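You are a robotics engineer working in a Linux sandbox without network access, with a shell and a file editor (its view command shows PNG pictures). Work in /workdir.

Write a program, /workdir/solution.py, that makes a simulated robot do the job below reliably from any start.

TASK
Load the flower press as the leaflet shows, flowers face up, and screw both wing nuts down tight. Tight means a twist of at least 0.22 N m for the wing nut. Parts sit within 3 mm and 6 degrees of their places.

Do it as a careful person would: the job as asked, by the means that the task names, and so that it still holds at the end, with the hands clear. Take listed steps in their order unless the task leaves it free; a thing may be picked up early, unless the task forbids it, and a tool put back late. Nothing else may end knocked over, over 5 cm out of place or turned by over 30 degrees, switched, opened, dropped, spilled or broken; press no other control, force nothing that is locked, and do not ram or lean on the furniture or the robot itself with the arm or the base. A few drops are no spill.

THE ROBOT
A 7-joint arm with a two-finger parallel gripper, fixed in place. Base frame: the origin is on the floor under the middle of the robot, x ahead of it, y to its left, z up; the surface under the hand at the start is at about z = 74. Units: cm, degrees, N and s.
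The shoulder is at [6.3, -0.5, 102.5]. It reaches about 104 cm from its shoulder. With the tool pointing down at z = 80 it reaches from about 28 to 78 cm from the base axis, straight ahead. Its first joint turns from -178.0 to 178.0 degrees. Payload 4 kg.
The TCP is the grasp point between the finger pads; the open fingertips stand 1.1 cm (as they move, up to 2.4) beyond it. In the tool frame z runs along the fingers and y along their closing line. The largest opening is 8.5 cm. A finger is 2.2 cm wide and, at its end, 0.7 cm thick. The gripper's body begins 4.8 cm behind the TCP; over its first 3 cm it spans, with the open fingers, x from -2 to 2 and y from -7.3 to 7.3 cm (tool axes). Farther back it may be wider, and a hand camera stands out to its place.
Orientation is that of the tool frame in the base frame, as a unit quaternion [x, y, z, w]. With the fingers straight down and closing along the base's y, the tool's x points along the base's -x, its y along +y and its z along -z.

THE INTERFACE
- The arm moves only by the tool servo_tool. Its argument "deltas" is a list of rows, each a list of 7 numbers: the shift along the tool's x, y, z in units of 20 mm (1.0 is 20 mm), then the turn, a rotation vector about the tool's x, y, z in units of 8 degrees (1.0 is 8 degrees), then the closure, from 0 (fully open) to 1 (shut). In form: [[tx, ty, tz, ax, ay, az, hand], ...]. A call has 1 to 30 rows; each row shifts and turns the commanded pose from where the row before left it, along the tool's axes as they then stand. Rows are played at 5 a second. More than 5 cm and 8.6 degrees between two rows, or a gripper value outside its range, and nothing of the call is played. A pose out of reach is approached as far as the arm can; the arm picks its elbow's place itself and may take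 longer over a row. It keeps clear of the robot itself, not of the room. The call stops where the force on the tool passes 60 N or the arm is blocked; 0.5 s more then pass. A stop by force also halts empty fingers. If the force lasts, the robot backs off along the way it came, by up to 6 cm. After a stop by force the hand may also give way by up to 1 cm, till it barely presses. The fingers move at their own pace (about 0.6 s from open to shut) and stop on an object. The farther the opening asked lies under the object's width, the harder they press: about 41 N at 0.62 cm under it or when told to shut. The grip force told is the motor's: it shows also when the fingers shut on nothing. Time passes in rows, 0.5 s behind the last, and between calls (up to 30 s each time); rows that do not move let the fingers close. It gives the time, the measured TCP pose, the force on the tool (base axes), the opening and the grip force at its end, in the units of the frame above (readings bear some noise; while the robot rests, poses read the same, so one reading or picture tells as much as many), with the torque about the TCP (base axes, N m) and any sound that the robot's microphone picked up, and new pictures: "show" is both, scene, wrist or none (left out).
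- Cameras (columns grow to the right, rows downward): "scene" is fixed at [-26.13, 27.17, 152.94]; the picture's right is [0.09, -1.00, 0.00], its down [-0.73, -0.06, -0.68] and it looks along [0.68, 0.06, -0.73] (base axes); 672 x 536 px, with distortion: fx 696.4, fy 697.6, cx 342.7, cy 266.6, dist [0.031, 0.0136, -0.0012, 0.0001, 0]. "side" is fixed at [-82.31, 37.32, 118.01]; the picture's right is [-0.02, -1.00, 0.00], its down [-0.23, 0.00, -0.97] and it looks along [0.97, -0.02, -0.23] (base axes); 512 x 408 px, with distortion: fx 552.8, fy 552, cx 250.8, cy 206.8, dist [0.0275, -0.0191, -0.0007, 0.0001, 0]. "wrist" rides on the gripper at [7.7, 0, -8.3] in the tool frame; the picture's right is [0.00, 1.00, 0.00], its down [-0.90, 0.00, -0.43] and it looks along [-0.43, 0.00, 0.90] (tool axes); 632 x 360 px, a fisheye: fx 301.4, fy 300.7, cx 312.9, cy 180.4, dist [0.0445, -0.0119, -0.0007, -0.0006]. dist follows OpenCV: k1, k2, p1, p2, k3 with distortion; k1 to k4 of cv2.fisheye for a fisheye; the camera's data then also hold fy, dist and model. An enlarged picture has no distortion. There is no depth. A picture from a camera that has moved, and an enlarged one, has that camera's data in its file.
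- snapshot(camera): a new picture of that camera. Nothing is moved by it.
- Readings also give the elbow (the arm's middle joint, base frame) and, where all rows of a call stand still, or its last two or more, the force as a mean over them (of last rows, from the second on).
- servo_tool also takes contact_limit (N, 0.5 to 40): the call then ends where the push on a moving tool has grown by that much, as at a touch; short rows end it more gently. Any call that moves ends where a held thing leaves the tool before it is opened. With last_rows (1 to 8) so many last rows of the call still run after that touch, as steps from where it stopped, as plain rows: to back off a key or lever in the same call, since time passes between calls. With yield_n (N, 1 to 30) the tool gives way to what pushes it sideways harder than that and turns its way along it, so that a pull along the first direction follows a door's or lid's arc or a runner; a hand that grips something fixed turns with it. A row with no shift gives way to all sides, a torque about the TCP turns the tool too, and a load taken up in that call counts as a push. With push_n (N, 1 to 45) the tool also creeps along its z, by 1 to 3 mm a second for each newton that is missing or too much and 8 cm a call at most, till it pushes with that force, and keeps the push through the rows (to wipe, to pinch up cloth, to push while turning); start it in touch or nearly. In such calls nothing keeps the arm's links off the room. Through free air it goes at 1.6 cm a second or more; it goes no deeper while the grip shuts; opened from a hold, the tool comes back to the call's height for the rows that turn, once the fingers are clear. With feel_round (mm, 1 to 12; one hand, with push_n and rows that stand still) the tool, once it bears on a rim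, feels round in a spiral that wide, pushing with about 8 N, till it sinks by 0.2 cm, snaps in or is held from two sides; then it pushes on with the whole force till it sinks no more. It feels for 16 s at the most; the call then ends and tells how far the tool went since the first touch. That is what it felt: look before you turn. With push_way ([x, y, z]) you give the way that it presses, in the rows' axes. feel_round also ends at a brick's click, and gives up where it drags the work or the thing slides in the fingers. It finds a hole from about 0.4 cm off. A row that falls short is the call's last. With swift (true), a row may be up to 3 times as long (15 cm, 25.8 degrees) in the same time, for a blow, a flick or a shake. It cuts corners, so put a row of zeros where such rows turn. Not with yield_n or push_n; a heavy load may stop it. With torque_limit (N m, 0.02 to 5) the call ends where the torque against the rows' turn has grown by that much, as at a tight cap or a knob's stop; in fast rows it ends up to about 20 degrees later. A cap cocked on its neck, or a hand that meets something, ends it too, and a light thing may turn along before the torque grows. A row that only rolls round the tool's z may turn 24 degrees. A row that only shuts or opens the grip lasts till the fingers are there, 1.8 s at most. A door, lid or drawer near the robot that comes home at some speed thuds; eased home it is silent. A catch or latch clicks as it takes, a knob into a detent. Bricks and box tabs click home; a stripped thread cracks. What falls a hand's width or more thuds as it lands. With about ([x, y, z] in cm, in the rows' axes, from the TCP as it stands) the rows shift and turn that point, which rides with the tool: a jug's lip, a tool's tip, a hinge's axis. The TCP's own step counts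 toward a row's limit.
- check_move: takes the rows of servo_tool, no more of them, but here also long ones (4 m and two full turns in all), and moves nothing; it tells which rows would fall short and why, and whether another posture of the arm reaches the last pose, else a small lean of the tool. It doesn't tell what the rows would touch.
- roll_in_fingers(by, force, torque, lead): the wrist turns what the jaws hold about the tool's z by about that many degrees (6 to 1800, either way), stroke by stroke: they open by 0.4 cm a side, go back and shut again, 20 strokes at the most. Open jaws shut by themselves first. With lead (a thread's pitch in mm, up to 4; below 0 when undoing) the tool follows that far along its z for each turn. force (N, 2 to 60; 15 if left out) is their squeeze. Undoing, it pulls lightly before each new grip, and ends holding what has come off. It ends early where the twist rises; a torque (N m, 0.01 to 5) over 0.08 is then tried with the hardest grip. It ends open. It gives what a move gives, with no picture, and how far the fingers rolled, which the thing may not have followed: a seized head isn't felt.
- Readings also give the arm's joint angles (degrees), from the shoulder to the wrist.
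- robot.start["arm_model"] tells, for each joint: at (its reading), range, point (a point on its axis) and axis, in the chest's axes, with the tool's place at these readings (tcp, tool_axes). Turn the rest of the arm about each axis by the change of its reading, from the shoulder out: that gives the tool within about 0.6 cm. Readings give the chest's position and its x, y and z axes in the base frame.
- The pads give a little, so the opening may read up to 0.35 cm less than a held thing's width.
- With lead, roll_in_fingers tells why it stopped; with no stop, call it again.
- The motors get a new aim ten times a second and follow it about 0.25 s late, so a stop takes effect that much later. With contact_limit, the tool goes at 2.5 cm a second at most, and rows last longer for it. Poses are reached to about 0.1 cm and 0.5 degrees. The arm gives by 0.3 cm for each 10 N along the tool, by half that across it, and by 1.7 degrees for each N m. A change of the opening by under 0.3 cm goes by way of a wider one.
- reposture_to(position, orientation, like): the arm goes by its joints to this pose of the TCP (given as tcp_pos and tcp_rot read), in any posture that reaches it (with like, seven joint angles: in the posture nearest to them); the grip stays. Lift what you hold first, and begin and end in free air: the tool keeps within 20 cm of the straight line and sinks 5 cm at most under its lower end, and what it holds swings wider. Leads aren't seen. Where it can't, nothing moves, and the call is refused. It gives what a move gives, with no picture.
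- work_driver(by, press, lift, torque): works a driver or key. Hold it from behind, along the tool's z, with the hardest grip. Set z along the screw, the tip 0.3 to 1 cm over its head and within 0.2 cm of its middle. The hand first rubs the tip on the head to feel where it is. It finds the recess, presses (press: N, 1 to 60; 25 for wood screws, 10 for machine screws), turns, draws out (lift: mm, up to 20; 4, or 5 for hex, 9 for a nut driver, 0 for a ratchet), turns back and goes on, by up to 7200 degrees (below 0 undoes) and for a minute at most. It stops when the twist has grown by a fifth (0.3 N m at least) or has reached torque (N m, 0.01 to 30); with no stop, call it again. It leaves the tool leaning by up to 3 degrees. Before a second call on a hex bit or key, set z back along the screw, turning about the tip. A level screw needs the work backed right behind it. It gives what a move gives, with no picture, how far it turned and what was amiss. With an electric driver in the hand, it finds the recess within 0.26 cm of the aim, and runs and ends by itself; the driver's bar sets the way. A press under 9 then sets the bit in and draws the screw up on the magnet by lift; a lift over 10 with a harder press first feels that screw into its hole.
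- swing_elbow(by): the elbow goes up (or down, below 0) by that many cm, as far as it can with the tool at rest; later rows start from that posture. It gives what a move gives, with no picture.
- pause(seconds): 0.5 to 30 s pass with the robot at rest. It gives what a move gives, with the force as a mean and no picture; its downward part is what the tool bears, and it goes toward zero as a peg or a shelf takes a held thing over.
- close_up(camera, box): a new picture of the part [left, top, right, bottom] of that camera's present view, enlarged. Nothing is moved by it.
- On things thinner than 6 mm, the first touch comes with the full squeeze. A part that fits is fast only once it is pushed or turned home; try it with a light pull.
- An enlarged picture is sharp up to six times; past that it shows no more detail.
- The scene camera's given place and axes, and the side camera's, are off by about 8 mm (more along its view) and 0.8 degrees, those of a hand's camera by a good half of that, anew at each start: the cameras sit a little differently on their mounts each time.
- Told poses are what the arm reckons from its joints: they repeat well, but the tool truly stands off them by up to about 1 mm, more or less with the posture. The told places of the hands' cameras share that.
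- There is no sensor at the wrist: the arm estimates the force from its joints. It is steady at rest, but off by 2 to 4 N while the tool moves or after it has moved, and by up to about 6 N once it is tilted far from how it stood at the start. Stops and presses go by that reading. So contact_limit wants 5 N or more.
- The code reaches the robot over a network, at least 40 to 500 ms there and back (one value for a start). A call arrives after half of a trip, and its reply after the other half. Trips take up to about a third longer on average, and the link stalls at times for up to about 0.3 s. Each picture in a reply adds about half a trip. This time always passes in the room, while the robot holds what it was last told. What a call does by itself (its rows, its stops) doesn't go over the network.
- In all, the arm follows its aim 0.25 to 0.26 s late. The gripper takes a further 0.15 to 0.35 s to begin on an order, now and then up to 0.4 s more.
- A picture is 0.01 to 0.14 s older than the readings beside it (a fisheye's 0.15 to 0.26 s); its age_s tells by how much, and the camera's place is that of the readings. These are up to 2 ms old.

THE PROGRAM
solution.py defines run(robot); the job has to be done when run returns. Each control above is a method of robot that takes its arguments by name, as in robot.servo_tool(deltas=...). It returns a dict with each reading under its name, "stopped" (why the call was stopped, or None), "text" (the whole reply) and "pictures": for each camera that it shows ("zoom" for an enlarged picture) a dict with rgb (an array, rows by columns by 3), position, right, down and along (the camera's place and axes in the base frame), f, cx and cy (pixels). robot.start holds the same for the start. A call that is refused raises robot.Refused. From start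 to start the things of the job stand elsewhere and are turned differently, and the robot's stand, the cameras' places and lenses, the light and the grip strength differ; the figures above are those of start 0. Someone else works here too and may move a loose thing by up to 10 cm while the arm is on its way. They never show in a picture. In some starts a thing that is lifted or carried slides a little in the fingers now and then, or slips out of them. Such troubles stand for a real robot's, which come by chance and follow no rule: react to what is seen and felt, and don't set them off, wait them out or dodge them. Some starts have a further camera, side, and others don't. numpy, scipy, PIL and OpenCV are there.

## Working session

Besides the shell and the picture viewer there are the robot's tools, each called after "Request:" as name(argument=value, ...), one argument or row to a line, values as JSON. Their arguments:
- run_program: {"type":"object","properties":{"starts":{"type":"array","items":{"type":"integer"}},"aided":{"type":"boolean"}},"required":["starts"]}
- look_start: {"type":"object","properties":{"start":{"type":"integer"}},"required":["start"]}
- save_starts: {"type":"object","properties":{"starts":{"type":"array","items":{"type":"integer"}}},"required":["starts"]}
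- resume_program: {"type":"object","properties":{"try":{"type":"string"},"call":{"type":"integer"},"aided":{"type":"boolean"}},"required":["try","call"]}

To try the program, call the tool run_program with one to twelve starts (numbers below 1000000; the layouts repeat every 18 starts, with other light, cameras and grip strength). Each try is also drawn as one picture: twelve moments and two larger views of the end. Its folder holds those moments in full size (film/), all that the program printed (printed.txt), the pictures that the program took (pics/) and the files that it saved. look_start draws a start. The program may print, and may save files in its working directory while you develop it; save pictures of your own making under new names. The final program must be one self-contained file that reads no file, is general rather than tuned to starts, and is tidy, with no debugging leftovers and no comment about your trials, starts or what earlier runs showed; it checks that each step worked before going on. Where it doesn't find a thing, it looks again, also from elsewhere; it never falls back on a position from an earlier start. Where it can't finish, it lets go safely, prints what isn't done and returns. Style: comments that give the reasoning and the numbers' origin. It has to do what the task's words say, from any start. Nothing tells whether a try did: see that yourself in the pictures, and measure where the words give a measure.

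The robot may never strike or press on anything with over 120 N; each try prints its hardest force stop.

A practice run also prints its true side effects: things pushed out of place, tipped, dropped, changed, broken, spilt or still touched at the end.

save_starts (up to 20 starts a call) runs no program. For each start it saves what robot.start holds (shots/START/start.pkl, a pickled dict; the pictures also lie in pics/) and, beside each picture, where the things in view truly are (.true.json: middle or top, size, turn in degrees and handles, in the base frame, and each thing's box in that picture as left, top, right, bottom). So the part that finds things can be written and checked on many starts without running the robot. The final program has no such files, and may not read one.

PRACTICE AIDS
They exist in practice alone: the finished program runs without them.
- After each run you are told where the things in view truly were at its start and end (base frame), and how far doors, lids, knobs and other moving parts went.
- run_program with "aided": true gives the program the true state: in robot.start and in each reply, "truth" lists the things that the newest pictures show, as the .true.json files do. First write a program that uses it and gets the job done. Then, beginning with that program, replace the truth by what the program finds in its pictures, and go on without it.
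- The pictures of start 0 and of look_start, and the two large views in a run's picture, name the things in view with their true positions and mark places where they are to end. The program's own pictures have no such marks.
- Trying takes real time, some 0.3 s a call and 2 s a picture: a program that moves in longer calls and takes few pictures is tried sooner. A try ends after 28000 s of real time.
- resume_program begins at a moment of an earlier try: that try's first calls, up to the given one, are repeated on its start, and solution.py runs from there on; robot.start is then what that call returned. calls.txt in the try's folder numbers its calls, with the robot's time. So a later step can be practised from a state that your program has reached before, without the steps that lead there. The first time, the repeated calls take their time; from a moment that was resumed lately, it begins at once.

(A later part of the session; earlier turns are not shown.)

```bash
cd /workdir; cat src/d_finding.py
```

```text
# ---------------------------------------------------------------- finding things without knowing where they are

def overhead(view, image, frame, half, cell):
    """The image as seen from straight above, on a square in the frame's plane; and where that is in sight."""
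    ticks = np.arange(-half, half + cell / 2, cell)
    points = apply(frame, np.dstack([*np.meshgrid(ticks, ticks), np.zeros((len(ticks),) * 2)]))
    shown = view.shows(points[::3, ::3].reshape(-1, 3)).reshape(points[::3, ::3].shape[:2])
    shown = cv2.resize(shown.astype(np.uint8), points.shape[:2], interpolation=cv2.INTER_NEAREST)
    return sample(image, view.project(points)), shown


def peaks(score, least, apart):
    """The rows and columns of the score's best places, best first, no two within so many cells."""
    score, found = score * (score >= cv2.dilate(score, np.ones((5, 5)))), []
    while score.max() > least and len(found) < 16:
        row, column = np.unravel_index(score.argmax(), score.shape)
        found.append((row, column))
        cv2.circle(score, (int(column), int(row)), apart, 0, -1)
    return found


def find_plates(view, frame, half):
    """Frames on the upper faces of 15 x 5 cm plates with two dark holes that lie near the frame's plane."""
    cell = 0.2
    image, shown = overhead(view, view.contrast(0.8), frame, half, cell)
    size, middle = shown.shape, (len(shown) - 1) / 2
    brightness = image[..., 0]
    hole = np.tanh((cv2.blur(brightness, (9, 9)) - cv2.blur(brightness, (3, 3))).clip(0) / 0.25)
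    hole = cv2.dilate(hole, np.ones((5, 5))) * shown

    def at(values, x, y):
        return np.roll(values, (-round(y / cell), -round(x / cell)), axis=(0, 1))

    def step(values, x, y):
        aside = np.sign([x, y]) * 0.5
        return np.tanh(np.linalg.norm(at(values, x + aside[0], y + aside[1])
                                      - at(values, x - aside[0], y - aside[1]), axis=2) / 0.4)

    best, angles = np.zeros(size, np.float32), np.zeros(size)
    for angle in range(0, 180, 5):
        warp = cv2.getRotationMatrix2D((middle, middle), angle, 1)
        turned, holes = cv2.warpAffine(image, warp, size), cv2.warpAffine(hole, warp, size)
        lengthwise, crosswise = cv2.blur(turned, (65, 3)), cv2.blur(turned, (3, 19))
        sides = step(lengthwise, 0, 2.5) + step(lengthwise, 0, -2.5) + step(crosswise, 7.5, 0) + step(crosswise, -7.5, 0)
        score = sides / 4 * np.sqrt(np.minimum(at(holes, STUD_X, 0), at(holes, -STUD_X, 0)))
        score = cv2.warpAffine(score, warp, size, flags=cv2.WARP_INVERSE_MAP | cv2.INTER_LINEAR)
        angles[score > best] = angle
        best = np.maximum(best, score)
    return [frame @ level(((column - middle) * cell, (row - middle) * cell, 0), angles[row, column])
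            for row, column in peaks(best, 0.4, 20)]


def board_from_plates(plates, z):
    """The board's frame that puts most of these plates on its risers, and how many that are."""
    places, risers = np.array([plate[:2, 3] for plate in plates]), raised(np.array(RISERS), 0)
    best = (None, 0)
    for plate, riser in itertools.product(plates, risers):
        frame = level((*plate[:2, 3], z), heading(plate[:3, 0]))
        if frame[:2, 1] @ frame[:2, 3] < 0:
            frame = frame @ turn(EZ, 180)
        frame = frame @ shift(*-riser)
        for tolerance in (4.0, 2.0):  # a plate's own heading is good to 3 degrees, or 3 cm at the other column
            gaps = np.linalg.norm(places[:, None] - apply(frame, risers)[:, :2], axis=2)
            near = gaps.min(axis=1) < tolerance
            seen, known = places[near] @ [1, 1j], risers[gaps.argmin(axis=1)[near], :2] @ [1, 1j]
            if near.sum() > 1:
                rotation = np.vdot(known - known.mean(), seen - seen.mean())
                origin = seen.mean() - np.exp(1j * np.angle(rotation)) * known.mean()
                frame = level((origin.real, origin.imag, z), np.degrees(np.angle(rotation)))
        # Only a column with both its end risers taken tells the rows apart.
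        if near.sum() > best[1] and np.ptp(known.imag) > 20:
            best = (frame, near.sum())
    return best


def plate_looks(view, face):
    """Of a plate's upper face: log brightness, log red/green, log green/blue, and how much pattern it bears."""
    def logs(xs, ys):
        points = raised(np.array(list(itertools.product(xs, ys))), 0)
        return np.log(sample(view.rgb, view.project(apply(face, points))[None])[0] + 5)

    r, g, b = np.median(logs(np.arange(-7, 7.1, 0.5), (-2.05, 2.05)), axis=0)
    middle = logs(np.arange(-4, 4.1, 0.2), np.arange(-1.4, 1.5, 0.2))
    off_colour = np.linalg.norm(np.diff(middle) - [g - r, b - g], axis=1) > 0.15
    return np.array([(r + g + b) / 3, r - g, g - b, min(off_colour.mean(), 0.1)])


def sight_plates(views, frames, half):
    """For each plate that the views show near these planes: a list of (view, pose of its upper face, looks)."""
    plates = []
    for view, frame in itertools.product(views, frames):
        for face in find_plates(view, frame, half):
            fits = []
            for name in ("felt pad", "lid"):
                at = search(SHAPES[name], face @ shift(z=-THICKNESS[name]), view, [0.3, 0.3, 0.9, 0, 0, 3], 0.15)
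                at, share = fit(SHAPES[name], at, [view], 0.25, [1, 1, 1, 5, 5, 5])
                fits.append((share, at @ shift(z=THICKNESS[name])))
                if share < 0.35:
                    break
            share, face = max(fits, key=lambda entry: entry[0])
            if share > 0.65 and view.shows(apply(face, raised(rectangle(-6, 6, -2, 2), 0))).all():
                face = face if face[:3, 0] @ frames[0][:3, 0] > 0 else face @ turn(EZ, 180)
                same = [seen for seen in plates if distance(seen[0][1], face) < 2.5]
                if not same:
                    plates.append([(view, face, plate_looks(view, face))])
                elif same[0][-1][0] is not view:
                    same[0].append((view, face, plate_looks(view, face)))
    return plates


def find_fallen(views, name, frame, others):
    """Likely poses, the best first, of the upper face of such a plate that lies at any slant, but not at the others'.

    It is sought most closely round the frame's origin: poses are drawn by lot, and the best are bettered by
    ever smaller steps. A pose is good where the plate's colour just inside its outline gives way to another.
    """
    border = np.array([(x, y, 0, np.sign(y)) for x in np.arange(-6, 6.1, 1.5) for y in (-2.5, 2.5)]
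                      + [(x, y, np.sign(x), 0) for x in (-7.5, 7.5) for y in (-1.4, 0, 1.4)])
    colour, lots = 2.5 * np.array(LOOKS[name][:2], np.float32), np.random.default_rng(0)

    def poses_of(values):
        poses = np.tile(np.eye(4), (len(values), 1, 1))
        poses[:, :3, :3] = Rotation.from_euler("xyz", values[:, 3:], degrees=True).as_matrix()
        poses[:, :3, 3] = values[:, :3]
        return frame @ poses

    def merit(values, margin):
        poses, merits = poses_of(values), []
        points = moved(poses, raised(np.vstack([border[:, :2] + way * margin * border[:, 2:] for way in (-1, 1)]), 0))
        for view in views:
            image = view.contrast(round(max(1, 0.4 * margin * view.pixels_per_cm(frame[:3, 3]))))
            inner, outer = np.split(sample(image, view.project(points)), 2, axis=1)
            bleached = np.clip(inner[..., 1:] @ colour / (colour @ colour + 1e-6), 0.5, 1.3)[..., None] * colour
            own = np.exp(-np.square((inner[..., 1:] - bleached) / 0.35).sum(axis=2))
            merits.append((own * np.tanh(np.linalg.norm(inner - outer, axis=2) / 0.3)).mean(axis=1))
        taken = sum(np.linalg.norm(poses[:, :3, 3] - other, axis=1) < 1.5 for other in others)
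        return np.sort(merits, axis=0)[-4:].mean(axis=0) * (taken == 0)  # any place shows in four views or more

    values = lots.uniform(-1, 1, (60000, 6)) ** [3, 3, 4, 3, 3, 1] * [30, 30, 6, 85, 35, 90]
    values[:, 2] += np.abs(np.sin(np.radians(values[:, 3:5]))) @ [2.5, 7.5] + 0.3  # no corner is under the board
    seeds = []
    for value in values[np.argsort(-np.concatenate([merit(some, 0.9) for some in np.split(values, 6)]))[:3000]]:
        if len(seeds) < 24 and all(np.abs((value - seed) / [3, 3, 3, 40, 15, 20]).max() > 1 for seed in seeds):
            seeds.append(value)
    for margin in np.geomspace(0.9, 0.15, 16):
        steps = lots.normal(size=(len(seeds), 100, 6)) * np.linspace(0, margin, 100)[:, None] * [1, 1, 1, 22, 8, 8]
        tried = np.array(seeds)[:, None] + steps
        merits = merit(tried.reshape(-1, 6), margin).reshape(len(seeds), -1)
        seeds = tried[np.arange(len(seeds)), merits.argmax(axis=1)]
    merits = merits.max(axis=1)
    return poses_of(seeds[[index for index in np.argsort(-merits) if merits[index] > 0.85 * merits.max()]])


def tint(view, name):
    """For each pixel, how brassy (for a nut) or how red (for a buffer) it is: 0.5 on the part, 0.1 on wood."""
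    r, g, b = np.moveaxis(cv2.GaussianBlur(view.rgb, (0, 0), 0.8) + 8, 2, 0)
    return (g - b) / (g + b) if name == "wing nut" else (r - g) / (r + g)


def likeness(view, name, frame, half, cell):
    """For each cell of the overhead square, how much it looks like the middle of such a small part."""
    if name != "washer":
        image, shown = overhead(view, tint(view, name), frame, half, cell)
        return shown * (cv2.GaussianBlur(image, (0, 0), 0.25 / cell) - cv2.GaussianBlur(image, (0, 0), 1.5 / cell) / 2)
    # Steel takes any brightness, so a washer is known by an edge all round its rim and another round its hole.
    image, shown = overhead(view, view.contrast(0.8), frame, half, cell)

    def edge_round(radius, width):
        steps = [np.roll(image, np.round(way * (radius + width) / cell).astype(int), axis=(0, 1))
                 - np.roll(image, np.round(way * (radius - width) / cell).astype(int), axis=(0, 1))
                 for way in circle(1, corners=12)]
        return np.tanh(np.linalg.norm(steps, axis=3) / 0.3).mean(axis=0)

    plain = 1 - edge_round(RING_RADIUS + 0.65, 0.2)
    return shown * edge_round(RING_RADIUS, 0.25) ** 2 * np.sqrt(edge_round(0.33, 0.3) * plain) * np.exp(
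        -cv2.GaussianBlur(np.linalg.norm(image[..., 1:], axis=2), (0, 0), 0.4 / cell)) * 0.8


def find_small(views, name, frame, half):
    """The places where such a part seems to lie, the likeliest first."""
    cell = 0.125
    # Heights are not known yet, so a part's place differs by about 1 cm from view to view.
    scores = np.sort([cv2.dilate(likeness(view, name, frame, half, cell), np.ones((9, 9))) for view in views], axis=0)
    score = cv2.GaussianBlur(scores[-2:].mean(axis=0), (0, 0), 2)
    return [apply(frame, (column * cell - half, row * cell - half, 0)) for row, column in peaks(score, 0.19, 18)]


def meeting_point(views, pixels):
    """The point nearest to the lines of sight through these pixels."""
    across = [np.eye(3) - np.outer(*[unit(view.ray(pixel))] * 2) for view, pixel in zip(views, pixels)]
    return np.linalg.solve(sum(across), sum(part @ view.eye for part, view in zip(across, views)))


class Silhouette:
    """The brassy or red patch nearest to a point, to compare with what a shape would cover."""
    SIZE, PER_CM = 64, 13

    def __init__(self, view, name, point):
        self.view, self.scale = view, self.PER_CM / view.pixels_per_cm(point)
        image = tint(view, name)
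        mask = (image > max(0.27, 0.6 * np.percentile(image, 99))).astype(np.uint8)
        if name == "wing nut":  # brass that mirrors the lamp is white, and the hub's top is up to 0.7 cm from a wing
            near = cv2.distanceTransform(1 - mask, cv2.DIST_L2, 3) < 0.8 * view.pixels_per_cm(point)
            mask |= near & (view.rgb[..., 1] > max(200, 1.2 * np.percentile(view.rgb[..., 1], 85)))
        mask = cv2.morphologyEx(mask, cv2.MORPH_CLOSE, np.ones((5, 5)))
        outlines = cv2.findContours(mask, cv2.RETR_EXTERNAL, cv2.CHAIN_APPROX_NONE)[0]
        outlines = [line[:, 0] for line in outlines if 0.8 < cv2.contourArea(line) / view.pixels_per_cm(point) ** 2 < 7]
        if not outlines:
            raise Setback(f"no {name} where one seemed to be")
        outline = min(outlines, key=lambda line: np.linalg.norm(line.mean(axis=0) - view.project(point)))
        self.mask, self.middle = self.centred([outline])

    def centred(self, outlines):
        """The area within the outlines as a small mask round its centroid, and that centroid."""
        middle = np.vstack(outlines).mean(axis=0)
        for _ in range(2):
            mask = np.zeros((self.SIZE,) * 2, np.uint8)
            for outline in outlines:
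                cv2.fillPoly(mask, [(((outline - middle) * self.scale + self.SIZE / 2) * 16).astype(np.int32)], 1, shift=4)
            moments = cv2.moments(mask)
            middle = middle + (np.array([moments["m10"], moments["m01"]]) / moments["m00"] - self.SIZE / 2) / self.scale
        return mask, middle

    def compare(self, shape, at):
        """The overlap with the shape once their centroids meet, and where the shape's middle then shows."""
        mask, middle = self.centred([cv2.convexHull(self.view.project(apply(at, solid.corners)).astype(np.float32))[:, 0]
                                     for solid in shape.solids])
        overlap = np.count_nonzero(mask & self.mask) / np.count_nonzero(mask | self.mask)
        return overlap, self.view.project(apply(at, shape.middle)) + self.middle - middle


def poses_by_silhouette(views, name, point):
    """A few poses of a nut or buffer, lying any way up, that would give its patches in two views."""
    shape = SHAPES[name]
    patches = [Silhouette(view, name, point) for view in views]
    middle = meeting_point(views, [patch.middle for patch in patches])

    def judged(attitude):
        overlaps, pixels = zip(*[patch.compare(shape, shift(*middle) @ attitude @ shift(*-shape.middle))
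                                 for patch in patches])
        return np.mean(overlaps), pixels, attitude

    def best(attitudes):
        return sorted(map(judged, attitudes), key=lambda entry: -entry[0])

    nut = name == "wing nut"  # a ring looks the same turned about its axis or upside down
    spins = range(0, 180, 20) if nut else [0]
    ranked = best(turn(EZ, way) @ turn(EY, tilt) @ turn(EZ, spin) for tilt in range(0, 181 if nut else 91, 18)
                  for way in np.linspace(0, 360, int(20 * np.sin(np.radians(tilt))) + 1, endpoint=False)
                  for spin in spins)
    poses = []
    for entry in ranked[:5] + best(turn(EZ, spin) for spin in spins)[:1]:
        for step in (8, 8, 4, 4, 2):
            entry = best([entry[2]] + [entry[2] @ turn(axis, way) for axis in np.eye(3) for way in (-step, step)])[0]
        poses.append((shift(*meeting_point(views, entry[1])) @ entry[2] @ shift(*-shape.middle), entry[0]))
    return poses


def undistorted(picture):
    """A fixed camera's picture as a View."""
    f, cx, cy = picture["f"], picture["cx"], picture["cy"]
    lens = np.array([[f, 0, cx], [0, picture.get("fy", f), cy], [0, 0, 1]])
    rgb = cv2.undistort(picture["rgb"], lens, np.asarray(picture.get("dist", np.zeros(5)), float), None,
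                        np.array([[f, 0, cx], [0, f, cy], [0, 0, 1]]))
    return View({**picture, "rgb": rgb}, told_camera(picture))


def told_camera(picture):
    axes = np.column_stack([picture["right"], picture["down"], picture["along"]])
    return pose(Rotation.from_matrix(axes).as_matrix(), picture["position"])


def solve_mount(sightings):
    """The hand camera's true mount, but for its place along the tool, from plates seen in several views.

    sightings are those of sight_plates. With the right mount, every view of a plate puts it at one level place.
    """
    marks = raised(rectangle(-STUD_X, STUD_X, -1.5, 1.5), 0)

    def mount(values):
        return shift(values[0], values[1], 0) @ TOLD_MOUNT @ pose(Rotation.from_rotvec(values[2:5] / 50).as_matrix())

    def misses(values):
        rows = []
        for seen, (x, y, z, angle) in zip(sightings, values[5:].reshape(-1, 4)):
            points = apply(level(seen[0][1][:3, 3] + [x, y, z], heading(seen[0][1][:3, 0]) + angle), marks)
            for view, at, _ in seen:
                true_to_told = view.camera @ inverse(view.tool @ mount(values))
                rows.append(view.project(apply(true_to_told, points)) - view.project(apply(at, marks)))
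        return np.concatenate(rows).ravel()

    solved = least_squares(misses, np.zeros(5 + 4 * len(sightings)), loss="soft_l1", f_scale=0.3)
    return mount(solved.x), np.median(np.abs(solved.fun))
```

```bash
cd /workdir; cat src/e_arm.py src/f_planning.py
```

```text
# ---------------------------------------------------------------- the arm

class Setback(Exception):
    """A step did not work; it may at another try."""


class Arm:
    """Moves the tool to poses and takes close-ups with the hand camera."""
    STILL = [np.zeros(6)] * 3  # the arm creeps on for half a second, and a picture is 0.25 s older than its pose

    def __init__(self, robot):
        self.robot, self.reading = robot, robot.start
        self.lens = robot.start["pictures"]["wrist"]
        self.mount, self.white = TOLD_MOUNT, np.ones(3)
        self.skews = []  # by how much the tool's places by the pictures' data differ from its readings
        self.asked_gap = OPEN
        model = robot.start["arm_model"]
        points = np.array(model["point"] + [model["tcp"]]) + robot.start["chest position"]
        self.shoulder = np.append(points[0, :2], points[1, 2])
        self.upper_arm, self.forearm, self.hand = (np.linalg.norm(points[i + 2] - points[i]) for i in (1, 3, 5))

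    @property
    def tool(self):
        skew = np.median(self.skews or [np.zeros(3)], axis=0)
        return pose(Rotation.from_quat(self.reading["tcp_rot"]).as_matrix(), self.reading["tcp_pos"] + skew)

    @property
    def gap(self):
        return self.reading["finger_gap"]

    @property
    def gripping(self):
        """Empty fingers read under 0.7 N, unless they have shut on each other."""
        return self.reading["grip_force"] > 1 and self.gap > 0.12

    def posture(self, place, fingers):
        """With the elbow up: the tool's pose when the wrist is not rolled, and the forearm's axes."""
        out = place - self.hand * fingers - self.shoulder
        reach, sideways = np.linalg.norm(out), unit(np.cross(EZ, out))
        lift = np.arccos(np.clip((self.upper_arm ** 2 + reach ** 2 - self.forearm ** 2)
                                 / (2 * self.upper_arm * reach), -1, 1))
        along = unit(out - self.upper_arm * apply(turn(sideways, -np.degrees(lift)), unit(out)))
        forearm = pose(np.column_stack([np.cross(along, sideways), -sideways, along]))
        return shift(*place) @ least_turn(along, fingers) @ forearm, forearm

    def roll(self, tool):
        """What the wrist's two rolling joints make together at this pose, clockwise about the tool's z."""
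        return heading((inverse(self.posture(tool[:3, 3], tool[:3, 2])[0]) @ tool)[:3, 0])

    def drawn_in(self, tool):
        """The pose, shifted on the level as far as the elbow needs: it sets the wrist 24.3 to 73.5 cm out."""
        out = tool[:3, 3] - self.hand * tool[:3, 2] - self.shoulder
        limits = np.sqrt(np.maximum(np.array([25.6, self.upper_arm + self.forearm - 1.3]) ** 2 - out[2] ** 2, 18 ** 2))
        return shift(*unit(out[:2]) * np.clip(np.linalg.norm(out[:2]), *limits) - out[:2]) @ tool

    def reaches(self, tool, roll=150):
        """Whether the pose leaves room in the elbow, in the wrist's bend (up to 117) and in its roll (175)."""
        if distance(self.drawn_in(tool), tool) > 1e-6:
            return False
        fingers = tool[:3, 2] @ self.posture(tool[:3, 3], tool[:3, 2])[1][:3, :3]
        bend, both = angle_between(fingers, EZ), self.roll(tool)
        first = wrap(heading(fingers), 180) if bend > 10 else 0  # the first of the two sets the way of the bend
        return bend < 108 and abs(both) < roll and abs(both - first) < roll

    def path(self, start, end, stride):
        """Poses along a straight line, eased at both ends, that roll the way round that the last joint can."""
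        swing = Rotation.from_matrix(least_turn(start[:3, 2], end[:3, 2])[:3, :3]).as_rotvec()
        rolls = self.roll(start), self.roll(end)
        shares, poses = np.linspace(0, 1, 21), []

        def between(share):
            place = start[:3, 3] + share * (end[:3, 3] - start[:3, 3])
            fingers = Rotation.from_rotvec(share * swing).apply(start[:3, 2])
            tool = self.posture(place, fingers)[0] @ turn(EZ, rolls[0] + share * (rolls[1] - rolls[0]))
            return self.drawn_in(tool) if 0.001 < share < 0.999 and distance(start, end) > 6 else tool

        steps = np.array([row_between(between(a), between(b)) for a, b in zip(shares, shares[1:])])
        rows = np.maximum(np.linalg.norm(steps[:, :3], axis=1) * 2 / stride, np.linalg.norm(steps[:, 3:], axis=1))
        rows = np.append(0, np.cumsum(rows + 1e-9))
        count = int(np.ceil(rows[-1])) + (rows[-1] > 2)
        lengths = np.array([0.5] + [1] * (count - 2) + [0.5] if count > 2 else [1] * count)
        for done in np.cumsum(lengths) / lengths.sum():
            poses.append(between(np.interp(done * rows[-1], rows, shares)))
        return poses

    def ask(self, control, **arguments):
        try:
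            return getattr(self.robot, control)(**arguments)
        except self.robot.Refused as refusal:
            raise Setback(f"the robot refused a call ({refusal})") from refusal

    def play(self, rows, **options):
        """Plays rows of six numbers with the grip as it is asked; says whether they were cut short."""
        closure = float(np.clip(1 - self.asked_gap / OPEN, 0, 1))
        rows = [[*map(float, row), closure] for row in rows]
        for first in range(0, len(rows), 30):
            self.reading = self.ask("servo_tool", deltas=rows[first:first + 30], **options)
            if self.reading["stopped"]:
                return True
        return False

    def follow(self, poses, **options):
        poses = [self.tool, *poses]
        return self.play([row_between(a, b) for a, b in zip(poses, poses[1:])] + self.STILL, **options)

    def go(self, *targets, stride=4.5):
        """Through free air, by way of these poses."""
        poses = [self.tool]
        for target in targets:
            poses += self.path(poses[-1], target, stride)
        self.follow(poses[1:])
        if distance(self.tool, targets[-1]) > 1 or angle_between(self.tool[:3, 0], targets[-1][:3, 0]) > 3:
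            raise Setback(f"the arm stopped short ({self.reading['stopped']})")

    def stand_up(self):
        """If the elbow is out to the side, brings it up, as this class reckons with; that is done high in the air."""
        for aside, (out, up) in itertools.product((0, 20, -20), ((38, 8), (30, 12), (46, 4))):
            if abs(self.reading["joint angles"][2]) > 50:
                way = heading(self.tool[:3, 3] - self.shoulder) + aside
                tool = pointing_down(self.shoulder + apply(turn(EZ, way), (out, 0, up)), way)
                with contextlib.suppress(Setback):
                    self.reading = self.ask("reposture_to", position=tool[:3, 3].tolist(), like=[way, 15, 0, 85, 0, 80, 0],
                                            orientation=Rotation.from_matrix(tool[:3, :3]).as_quat().tolist())

    def creep(self, target, stride=0.4, limit=7):
        """Slowly to the target, or to a touch on the way; says whether it touched."""
        return self.follow(self.path(self.tool, target, stride), contact_limit=limit)

    def settle(self, target, within=0.04, tries=6):
        """The joints stick and slip by about 1 mm at the tool, so what is missing is asked for again."""
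        for _ in range(tries):
            missing = row_between(self.tool, target)
            if np.linalg.norm(self.tool[:2, 3] - target[:2, 3]) < within and np.abs(missing).max() < 0.05:
                return
            self.play([0.7 * missing] + self.STILL[1:])

    def roll_by(self, degrees, step=22.5, **options):
        """Turns the tool about its own z, clockwise; says whether that was cut short."""
        count = int(np.ceil(abs(degrees) / step + 1e-9))
        return self.play([[0, 0, 0, 0, 0, degrees / count / 8]] * count, **options)

    def grip(self, gap):
        self.asked_gap = gap
        self.play([np.zeros(6)])

    def look(self, point, radius):
        """A close-up of a ball of this radius round the point."""
        local = apply(inverse(self.tool @ self.mount), point)
        lens = np.array([[self.lens["f"], 0, self.lens["cx"]], [0, self.lens["fy"], self.lens["cy"]], [0, 0, 1]])
        pixel = cv2.fisheye.projectPoints(local[None, None], np.zeros(3), np.zeros(3), lens,
                                          np.asarray(self.lens["dist"], float))[0].ravel()
        size = np.array(self.lens["rgb"].shape[1::-1])
        half = max(40, self.lens["f"] * np.arctan(radius / np.linalg.norm(local)))
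        pixel = np.clip(pixel, 0, size)
        corners = np.clip([pixel - half, pixel + half], 0, size)
        picture = self.ask("close_up", camera="wrist", box=corners.ravel().astype(int).tolist())["pictures"]["zoom"]
        view = self.view(picture)
        self.skews.append(view.tool[:3, 3] - self.reading["tcp_pos"])
        return view

    def view(self, picture):
        """A close-up as a View, with the camera's mount and colour cast as they are known by now."""
        tool = told_camera(picture) @ inverse(TOLD_MOUNT)
        view = View({**picture, "rgb": picture["rgb"] / self.white}, tool @ self.mount, tool,
                    [solid.placed(tool) for solid in finger_solids(self.gap) + hand_solids(self.gap)[:4]])
        view.picture = picture
        return view


def row_between(a, b):
    """The step from pose a to pose b in servo_tool's units: 2 cm and 8 degrees."""
    step = inverse(a) @ b
    return np.append(step[:3, 3] / 2, np.degrees(Rotation.from_matrix(step[:3, :3]).as_rotvec()) / 8)


# ---------------------------------------------------------------- keeping clear, and choosing a grasp

class Part:
    def __init__(self, name, at):
        self.name, self.at, self.shape = name, at, SHAPES[name]

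    @property
    def middle(self):
        return apply(self.at, self.shape.middle)

    @property
    def solids(self):
        return [solid.placed(self.at) for solid in self.shape.solids]


@functools.lru_cache(maxsize=None)
def hand_points(*gaps):
    """Points on the fingers' ends (close together) and on the rest of the hand, at each of these openings."""
    return (np.vstack([solid.skin(0.25) for gap in gaps for solid in finger_solids(gap)]),
            np.vstack([solid.skin(1.2) for solid in hand_solids(max(gaps)) + hand_solids(min(gaps))[:2]]))


class Ground:
    """How high things stand over each millimetre of the board and of the table round it."""
    CELL, HALF = 0.1, 50

    def __init__(self, board, solids):
        self.to_board, self.maps = inverse(board), {}
        self.heights = np.full((round(2 * self.HALF / self.CELL) + 1,) * 2, -BOARD_THICK, np.float32)
        for solid in solids:
            solid = solid.placed(self.to_board)
            (left, right), (top, bottom) = self.cells(np.array([solid.corners.min(axis=0), solid.corners.max(axis=0)]))
            columns, rows = np.meshgrid(np.arange(left, right + 1), np.arange(top, bottom + 1))
            feet = raised(np.column_stack([columns.ravel(), rows.ravel()]) * self.CELL - self.HALF, 0)
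            enter, leave = solid.crossing(feet, feet + EZ)
            self.heights[rows, columns] = np.maximum(self.heights[rows, columns],
                                                     np.where(enter < leave, leave, -np.inf).reshape(rows.shape))

    def cells(self, points):
        return np.clip(np.rint((points[:, :2] + self.HALF) / self.CELL).astype(int), 0, len(self.heights) - 1).T

    def lifts(self, at, points, berth):
        """How far each point, set at this pose, must rise to be over all that stands within berth cm of it."""
        if berth not in self.maps:
            size = 2 * round(berth / self.CELL) + 1
            self.maps[berth] = cv2.dilate(self.heights, cv2.getStructuringElement(cv2.MORPH_ELLIPSE, (size, size)))
        points = apply(self.to_board @ at, points)
        columns, rows = self.cells(points)
        return self.maps[berth][rows, columns] - points[:, 2]

    def lift(self, at, points, berth):
        return float(self.lifts(at, points, berth).max())

    def hand_lift(self, tool, *gaps):
        """The fingers' ends may come within 1 mm of things; the rest of the hand, less well known, within 8."""
        fingers, rest = hand_points(*gaps)
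        return max(self.lift(tool, fingers, 0.1), self.lift(tool, rest, 0.8) + 0.4)


class Hold:
    """A part in the hand: its pose in the tool frame, its width there, and the opening that frees it."""

    def __init__(self, name, at, width, opening):
        self.name, self.at, self.width, self.opening, self.shape = name, at, width, opening, SHAPES[name]

    def tool(self, at):
        """The tool's pose that puts the part at this one."""
        return at @ inverse(self.at)

    def lift(self, ground, at):
        return ground.hand_lift(self.tool(at), self.width, self.opening)

    def resting(self, lean):
        """The part's attitude when it is set upright but for so many degrees, by which the hand leans less."""
        return turn(unit(np.cross(self.at[2, :3], -EZ)), lean)

    def lean_left(self):
        """The least tilt at which the part gets near a flat surface before the hand does; None if it would topple.

        A nut falls back on its foot from 45 degrees, and a ring from 67; the limits leave 20 degrees of that.
        """
        fingers, rest = hand_points(self.width, self.opening)
        for lean in range(0, 25 if self.name == "wing nut" else 49, 8):
            tool, foot = self.tool(self.resting(lean)), apply(self.resting(lean), self.shape.corners)[:, 2].min()
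            lowest = min(apply(tool, fingers)[:, 2].min(), apply(tool, rest)[:, 2].min() - 0.9)
            if lowest > foot - self.drop and angle_between(tool[:3, 2], -EZ) < 56:
                return lean
        return None

    @property
    def drop(self):
        """From how high the part may be let go: a nut must not bounce over."""
        return 0.3 if self.name == "wing nut" else 0.7


def jaws(name):
    """The ways to take a part, in its frame.

    Each is (closing direction, width, where the pads bear: that line's middle and half its height, how far the
    fingertips should pass that middle, a cost).
    """
    if name == "wing nut":
        return [(EY, 2 * HUB_RADIUS, 0.4 * EZ, 0.4, 0.25, 0), (EX, WING_SPAN, 1.35 * EZ, 0.24, 0.8, 0.9)]
    half = THICKNESS[name] / 2
    if name in PLATES:
        # Taking it off its middle, or askew, brings a far plate within reach. Askew, its lower edge is the one
        # that the fingertips have to pass.
        return [(apply(turn(EX, skew), EY), 5.0,
                 apply(shift(x, 0, half) @ turn(EX, skew), -2.5 * abs(np.sin(np.radians(skew))) * EZ),
                 half, half + 0.4, abs(x) / 6 + abs(skew) / 8)
                for x in (0, -1.5, 1.5, -3, 3, -4.5, 4.5) for skew in (0, -4, 4, -8, 8, -12, 12)]
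    ways = [(apply(turn(EZ, angle), EX), 2 * RING_RADIUS, half * EZ, half, 0.3 if name == "buffer" else 0.35, 0)
            for angle in range(0, 180, 15)]
    return ways + [(EZ, 2 * half, half * EZ, 0, 0.55, 1.5)]


def attitudes(part, closing):
    """Tool axes that close along this direction of the part: square to the part, and leaning in steps."""
    for y in (part.at[:3, :3] @ closing, -part.at[:3, :3] @ closing):
        if abs(y[2]) < 0.65:
            down, square = (unit(way - (way @ y) * y) for way in (-EZ, -part.at[:3, 2]))
            for z in [square] + [apply(turn(y, lean), down) for lean in range(-56, 57, 7)]:
                if z @ down > 0.4:
                    yield pose(np.column_stack([np.cross(y, z), y, z]))


def choose_grasp(part, arm, ground, next_step):
    """The best Hold on the part that the arm reaches and that keeps the hand clear, with the tool's pose; or None.

    next_step(hold) tells what it costs to go on from that hold; it is never below 0.
    """
    options = []
    for closing, width, middle, half, depth, cost in jaws(part.name):
        for attitude in attitudes(part, closing):
            tool = shift(*apply(part.at, middle)) @ attitude
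            if arm.reaches(tool @ shift(z=-2)):
                cost_here = (cost + (angle_between(tool[:3, 2], -EZ) / 45) ** 2 + (arm.roll(tool) / 300) ** 2
                             + angle_between(tool[:3, 2], -part.at[:3, 2]) / 200
                             + angle_between(tool[:3, 0], arm.tool[:3, 0]) / 1000)
                options.append((cost_here, tool, width, np.outer(np.linspace(-half, half, 5), part.at[:3, 2]), depth))
    best, best_cost = None, np.inf
    for cost, centred, width, line, depth in sorted(options, key=lambda option: option[0]):
        if cost >= best_cost:
            break
        line, shifts = line @ centred[:3, :3], []
        for aside, deep, spare in itertools.product((0, -0.35, 0.35, -0.7, 0.7), np.arange(depth, -0.2, -0.05), (1.1, 0.6)):
            # How well the pads cover the line: a point of it counts in full from 3 mm inside their edge.
            cover = np.clip(np.minimum(deep - line[:, 2], 1.1 - np.abs(line[:, 0] + aside)) / 0.3, 0, 1).mean()
            if cover > 0.15:
                shifts.append((2 * (1 - cover) + abs(aside) + (depth - deep) + (spare < 1) / 2, aside, deep, spare))
        for extra, aside, deep, spare in sorted(shifts):
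            if cost + extra >= best_cost:
                break
            tool, gaps = centred @ shift(-aside, 0, deep - fingertip(width)), (width, width + spare)
            if ground.hand_lift(tool, *gaps) > -0.02:
                continue
            if arm.reaches(tool) and ground.hand_lift(tool @ shift(z=-3), *gaps) < 0:
                # The fingertips are rounded and would ride up on a thin part, so there they bear on what it lies on.
                tool = tool @ shift(z=float(np.clip(0.3 - deep, 0, 0.15)))
                hold = Hold(part.name, inverse(tool) @ part.at, *gaps)
                if hold.at[2, 2] > 0 and part.name in ("buffer", "washer"):  # either face of a ring may be its top
                    part_flipped = shift(z=THICKNESS[part.name]) @ turn(EX, 180)
                    hold.at = hold.at @ part_flipped
                total = cost + extra + next_step(hold)
                if total < best_cost:
                    best, best_cost = (hold, tool), total
            break
    return best
```

```bash
cd /workdir; sed -n 1,270p src/g_job.py
```

```text
# ---------------------------------------------------------------- the job

# The leaflet's steps 2 to 12, as (part, its place along the press).
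STEPS = [(name, 0) for name in ("felt pad", "yellow card", "felt pad", "blue card", "felt pad", "pink card",
                                "felt pad", "lid")]
STEPS += [(name, x) for name in ("buffer", "washer", "wing nut") for x in (-STUD_X, STUD_X)]
# Hand camera views that cover the board, as the tool's x, y and heading on it, 23 cm up. Each column of
# risers is seen with three headings and from four places, which the camera's calibration needs.
SURVEY = [(-17, -6, 180), (-19, -9, 90), (-11, -6, 0), (17, -6, 0), (19, -9, 90), (11, -6, 180), (0, -7, 90)]
TRIES = 7
SEEN = 0.6
FIRST_ROLL = -155
STOP_TWIST = 0.4
CLEAR_HEIGHT = 15
STACK_TOP = BASE_THICK + sum(THICKNESS.get(name, 0) for name, x in STEPS if x >= 0)
CLEAR_OF_WINGS = WING_SPAN + 1.1
SQUEEZE = {"felt pad": 0.25, "yellow card": 0.2, "blue card": 0.2, "pink card": 0.2, "lid": 0.35, "buffer": 0.6,
           "washer": 0.45, "wing nut": 1.3}


class Job:
    def __init__(self, robot):
        self.robot, self.arm = robot, Arm(robot)
        self.board = self.press = self.held = self.in_work = None
        self.loose, self.fitted = [], []

    # ------------------------------------------------------------ getting about

    def solids(self, without=None):
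        return ([solid.placed(self.board) for solid in BOARD] + [solid.placed(self.press) for solid in PRESS]
                + [solid for part in self.loose + self.fitted if part is not without for solid in part.solids])

    def ground(self, without=None):
        return Ground(self.board, self.solids(without))

    def travel(self, target):
        """To the target in a straight line if that keeps 2 cm off everything, else up, across and down."""
        arm, ground = self.arm, self.ground()
        points = np.vstack([hand_points(round(arm.gap, 1))[0][::8], hand_points(round(arm.gap, 1))[1]] + [
            apply(self.held.at, solid.skin(1)) for solid in (self.held.shape.solids if self.held else [])])
        lifts = [(tool[2, 3], ground.lift(tool, points, 2) + 1.5) for tool in arm.path(arm.tool, target, 1.5)]
        height = max([z + lift for z, lift in lifts if lift > 0], default=0)
        over = [arm.drawn_in(shift(z=height - end[2, 3]) @ end) for end in (arm.tool, target) if end[2, 3] < height]
        arm.go(*over, target, stride=3 if self.held else 4.5)

    def look(self, point, radius, without=None):
        """A close-up that knows what else may hide the things round the point."""
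        view = self.arm.look(point, radius)
        line = np.linspace(point, view.eye, 12)
        view.screens += [solid.placed(shift(z=-0.1)) for solid in self.solids(without)
                         if (line @ solid.normals.T - solid.offsets).max(axis=1).min() < radius]
        return view

    def views_of(self, point, radius, without=None, attempt=0):
        """Two close-ups of a ball round the point, from 7 cm apart; a later attempt takes them from elsewhere."""
        arm, ground, solids = self.arm, self.ground(), self.solids(without)
        outward = unit(np.cross(point - arm.shoulder, EZ))
        ball = point + raised(circle(1, corners=6), 0.2)
        options = []
        for lean, way in itertools.product((0, 12, 24, 36), range(0, 360, 30)):
            centred = shift(*point) @ turn(outward, lean) @ pointing_down((0, 0, 0), heading(self.board[:3, 0]) + way)
            pair = [centred @ shift(-3.5, y, -5 - radius) for y in (-3.5, 3.5)]
            if all(arm.reaches(tool, 135) and ground.hand_lift(tool, OPEN) < -1 for tool in pair):
                hidden = sum(solid.hides(ball, (tool @ arm.mount)[:3, 3]).mean() for tool in pair for solid in solids)
                options.append((lean / 12 + 4 * hidden + angle_between(centred[:3, 0], arm.tool[:3, 0]) / 120, pair))
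        if not options:
            raise Setback("a place is out of the hand camera's reach")
        views = []
        for tool in sorted(options, key=lambda option: option[0])[3 * attempt % len(options)][1]:
            self.travel(tool)
            views.append(self.look(point, radius, without))
        return views

    # ------------------------------------------------------------ finding things

    def find_board(self):
        """Roughly, from the plates that a fixed camera shows; if need be with the arm out of its way."""
        pictures = self.robot.start["pictures"]
        for aside in (-25, 50, None):
            for camera in [name for name in ("scene", "side") if name in pictures]:
                view = undistorted(pictures[camera])
                z = TABLE_TOP + BOARD_THICK
                middle = view.on_level(view.centre, z + 1.1) if camera == "scene" else (*self.arm.tool[:2, 3], z + 1.1)
                with contextlib.suppress(Setback):
                    return self.place_board(find_plates(view, level(middle), 55), z)
            if aside:
                self.arm.go(turn(EZ, aside) @ self.arm.tool)
                pictures = {"scene": self.arm.ask("snapshot", camera="scene")["pictures"]["scene"]}
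        raise Setback("the board with the press is not in sight")

    def place_board(self, plates, z):
        board, count = board_from_plates(plates, z)
        if count < 4:
            raise Setback("too few plates lie as the board holds them")
        self.board = self.press = board

    def wide_views(self, attempt=0):
        """The board from above; a later attempt sees it from other places."""
        self.arm.grip(OPEN)
        places = SURVEY if apply(inverse(self.board), self.arm.tool[:3, 3])[0] < 0 else SURVEY[::-1]
        dx, dy = [(0, 0), (4, -5), (-4, -3)][attempt % 3]
        views = []
        for x, y, way in places:
            self.travel(self.arm.drawn_in(self.board @ pointing_down((x + dx, y + dy, 23), way)))
            views.append(self.arm.look(apply(self.arm.tool, (0, 0, 22)), 30))
        return views

    def calibrate(self, attempt):
        """Finds the hand camera's true mount and colour cast and the board's exact place; returns the views."""
        arm = self.arm
        arm.stand_up()
        views = self.wide_views(attempt)
        plates = [seen for seen in self.plates_in(views) if len(seen) > 1]
        self.place_board([seen[0][1] for seen in plates], self.board[2, 3])
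        mount, miss = solve_mount(plates)
        if miss > 0.6:
            raise Setback("the hand camera's views do not agree")
        # Turning the hand cannot tell the camera's place along the tool, but the fingertips in the picture do.
        arm.mount = mount
        arm.grip(6.0)
        view = arm.look(apply(arm.tool, (1, 0, 1)), 5)
        view.screens = []
        at, share = fit(fingertip_shape(arm.gap), view.tool, [view], 0.8, [0, 0, 1, 0, 0, 0])
        if share < 0.5:
            raise Setback("the fingertips do not show clearly")
        arm.grip(OPEN)
        arm.mount = inverse(at) @ view.tool @ mount
        # Half of the plates are grey felt, and the others' colours lie to both sides of that.
        red, blue = np.median([self.looks(seen)[:2] for seen in plates], axis=0)
        arm.white = arm.white * np.exp([red, 0, -blue])
        return [arm.view(view.picture) for view in views]

    def plates_in(self, views, heights=(1.1,)):
        """The sightings of all loose plates."""
        frames = [self.board @ shift(0, -5, z) for z in heights]
        return [seen for seen in sight_plates(views, frames, 40)
                if np.linalg.norm((inverse(self.press) @ seen[0][1])[:2, 3]) > 2]

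    @staticmethod
    def looks(seen):
        """A plate's colours in its darkest view, as glare bleaches them, and its pattern."""
        return np.append(min((looks for _, _, looks in seen), key=lambda looks: looks[0])[1:3],
                         np.mean([looks[3] for _, _, looks in seen]))

    def wanted(self, names):
        """One entry for each part with one of these names that is not in the press yet."""
        return [name for name, _ in STEPS[len(self.fitted):] if name in names]

    def note_plates(self, views):
        plates, names = self.plates_in(views), self.wanted(PLATES)
        self.loose = [part for part in self.loose if part.name not in PLATES]
        if plates and names:
            unlike = np.array([[np.linalg.norm(self.looks(seen) - LOOKS[name]) for name in names] for seen in plates])
            for row, column in zip(*linear_sum_assignment(unlike ** 2)):
                name, seen = names[column], plates[row]
                at, share = best_of(fit(SHAPES[name], face @ shift(z=-THICKNESS[name]), [view for view, _, _ in seen],
                                        0.4, [1, 1, 1, 5, 5, 5]) for _, face, _ in seen)
                if share > 0.55 and unlike[row, column] < 0.25:
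                    self.loose.append(Part(name, levelled(at)))

    def note_fallen(self, views, name, place):
        """Finds a plate that has slipped or been shifted near this place; it may lean on something."""
        shape, others = SHAPES[name], [part.middle for part in self.loose if part.name == name]
        faces = find_fallen(views, name, level((*place[:2], self.board[2, 3]), heading(self.board[:3, 0])), others)
        views = sorted(views, key=lambda view: -len(view.edge_points(shape, faces[0])[0]))[:4]
        at, share = best_of(fit(shape, face @ shift(z=-THICKNESS[name]), views, 0.3, [1, 1, 1, 10, 5, 5]) for face in faces)
        if share < 0.5 or any(np.linalg.norm(apply(at, shape.middle) - other) < 1 for other in others):
            raise Setback(f"the {name} is not in sight")
        at = at if at[2, 2] > 0 else at @ shift(z=THICKNESS[name]) @ turn(EX, 180)
        self.loose.append(Part(name, levelled(at if at[:3, 0] @ self.board[:3, 0] > 0 else at @ turn(EZ, 180))))
        return self.loose[-1]

    def note_small(self, views, name, attempt):
        self.loose = [part for part in self.loose if part.name != name]
        missing = len(self.wanted([name]))

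        def on_press(place):
            return np.abs(apply(inverse(self.press), place)[:2] / (8, 3)).max() < 1

        # A part that has slipped from the fingers may lie on the stack as well as on the board.
        low = [place for place in find_small(views, name, self.board @ shift(0, -5, 0.6), 40) if not on_press(place)]
        high = [place for place in find_small(views, name, self.seat(0) @ shift(z=0.6), 10) if on_press(place)
                and all(np.linalg.norm(place - part.middle) > 1.2 for part in self.fitted if part.name == name)]
        for place in low[:missing] + high[:1] + low[missing:missing + 2]:
            if missing:
                with contextlib.suppress(Setback):
                    part = self.inspect(name, place, attempt)
                    known = any(np.linalg.norm(part.middle - other.middle) < 0.4 for other in self.loose + self.fitted)
                    if not known and not (name == "wing nut" and self.on_stud(part.at)):
                        self.loose.append(part)
                        missing -= 1

    def inspect(self, name, place, attempt=0):
        """The small part that lies near this place, with its exact pose."""
        shape = SHAPES[name]
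        views = self.views_of(place, 3.5, attempt=attempt)
        if name == "washer":
            rings = [search(shape, level(place), view, [1.2, 1.2, 0, 0, 0, 0], 0.06) for view in views]
            middle = meeting_point(views, [view.project(ring[:3, 3] + 0.2 * EZ) for view, ring in zip(views, rings)])
            guesses = [(level(middle - 0.2 * EZ), 0)]
        else:
            guesses = poses_by_silhouette(views, name, place)
        spread = [1, 1, 1, 20, 20, 20 * (name == "wing nut")]
        fits = [(*fit(shape, at, views, 0.2, spread), overlap) for at, overlap in guesses]
        at = max(fits, key=lambda entry: entry[1] + entry[2])[0]
        # Two views tell which way up it lies. But the arm's error of up to 1 mm differs between them, so its
        # size in a single view gives the better height.
        at, share = best_of(fit(shape, at, [view], 0.2, spread) for view in views)
        if share < SEEN:
            raise Setback(f"the {name} does not show clearly")
        if name != "wing nut":  # a ring has no heading of its own: its x is laid level
            at = at if at[2, 2] > 0 else at @ shift(z=THICKNESS[name]) @ turn(EX, 180)
            x = np.cross(EZ, at[:3, 2]) if tilt_of(at) > 5 else self.board[:3, 0]
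            at = at @ turn(EZ, heading(x @ at[:3, :3]))
        return Part(name, levelled(at))

    def survey(self, views, names, attempt):
        if set(names) & set(PLATES):
            self.note_plates(views)
        for name in names:
            if name not in PLATES:
                self.note_small(views, name, attempt)

    def prepare(self, attempt):
        views = self.calibrate(attempt)
        self.note_plates(views)
        if self.loose:
            self.place_board([part.at for part in self.loose], np.median([part.at[2, 3] for part in self.loose]) - RISER_HEIGHT)
        self.find_studs(attempt)
        for name in ("buffer", "washer", "wing nut"):
            self.note_small(views, name, attempt)

    def find_studs(self, attempt):
        views = self.views_of(apply(self.press, (0, 0, STUD_TOP - 2)), 8.5, attempt=attempt)
        for view in views:
            view.screens = view.screens[:8]
        at = search(STUDS, self.press, views[0], [0.4, 0.4, 0, 0, 0, 2], 0.06)
        at, share = fit(STUDS, at, views, 0.12, [1, 1, 0.02, 0, 0, 5])
        if share < 0.5:
            raise Setback("the studs do not show clearly")
        self.press = at

    # ------------------------------------------------------------ moving a part

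    def seat(self, x):
        """Where the next part comes to rest at this place along the press."""
        under = [THICKNESS.get(name, 0) for name, place in STEPS[:len(self.fitted)] if place in (0, x)]
        return self.press @ shift(x, 0, BASE_THICK + sum(under))

    def release_pose(self, hold, seat, ground):
        """The pose at which the held part is let go on the studs, or None if the hand cannot bring it there.

        A nut is set on the stud's tip. Other parts go down till the fingertips are just over the stack.
        """
        arm, tip = self.arm, self.press[2, 3] + STUD_TOP
        if angle_between(hold.at[:3, 2], -EZ) > (8 if hold.name == "wing nut" else 45 if hold.name in PLATES else 30):
            return None
        if hold.name == "wing nut":
            at = shift(z=tip - seat[2, 3]) @ seat
            return at @ turn(EZ, arm.roll(hold.tool(at)) - FIRST_ROLL)
        options = [seat] if hold.name in PLATES else [seat @ turn(EZ, way) for way in range(0, 360, 20)]
        for at in sorted(options, key=lambda at: angle_between(hold.tool(at)[:3, 0], arm.tool[:3, 0])):
            at = shift(z=max(0.0, hold.lift(ground, at)) + 0.1) @ at
            if at[2, 3] < tip - 0.3 and all(arm.reaches(shift(z=z) @ hold.tool(at), 140) for z in (0, 6)):
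                return at
        return None

    def take(self, part, seat):
```

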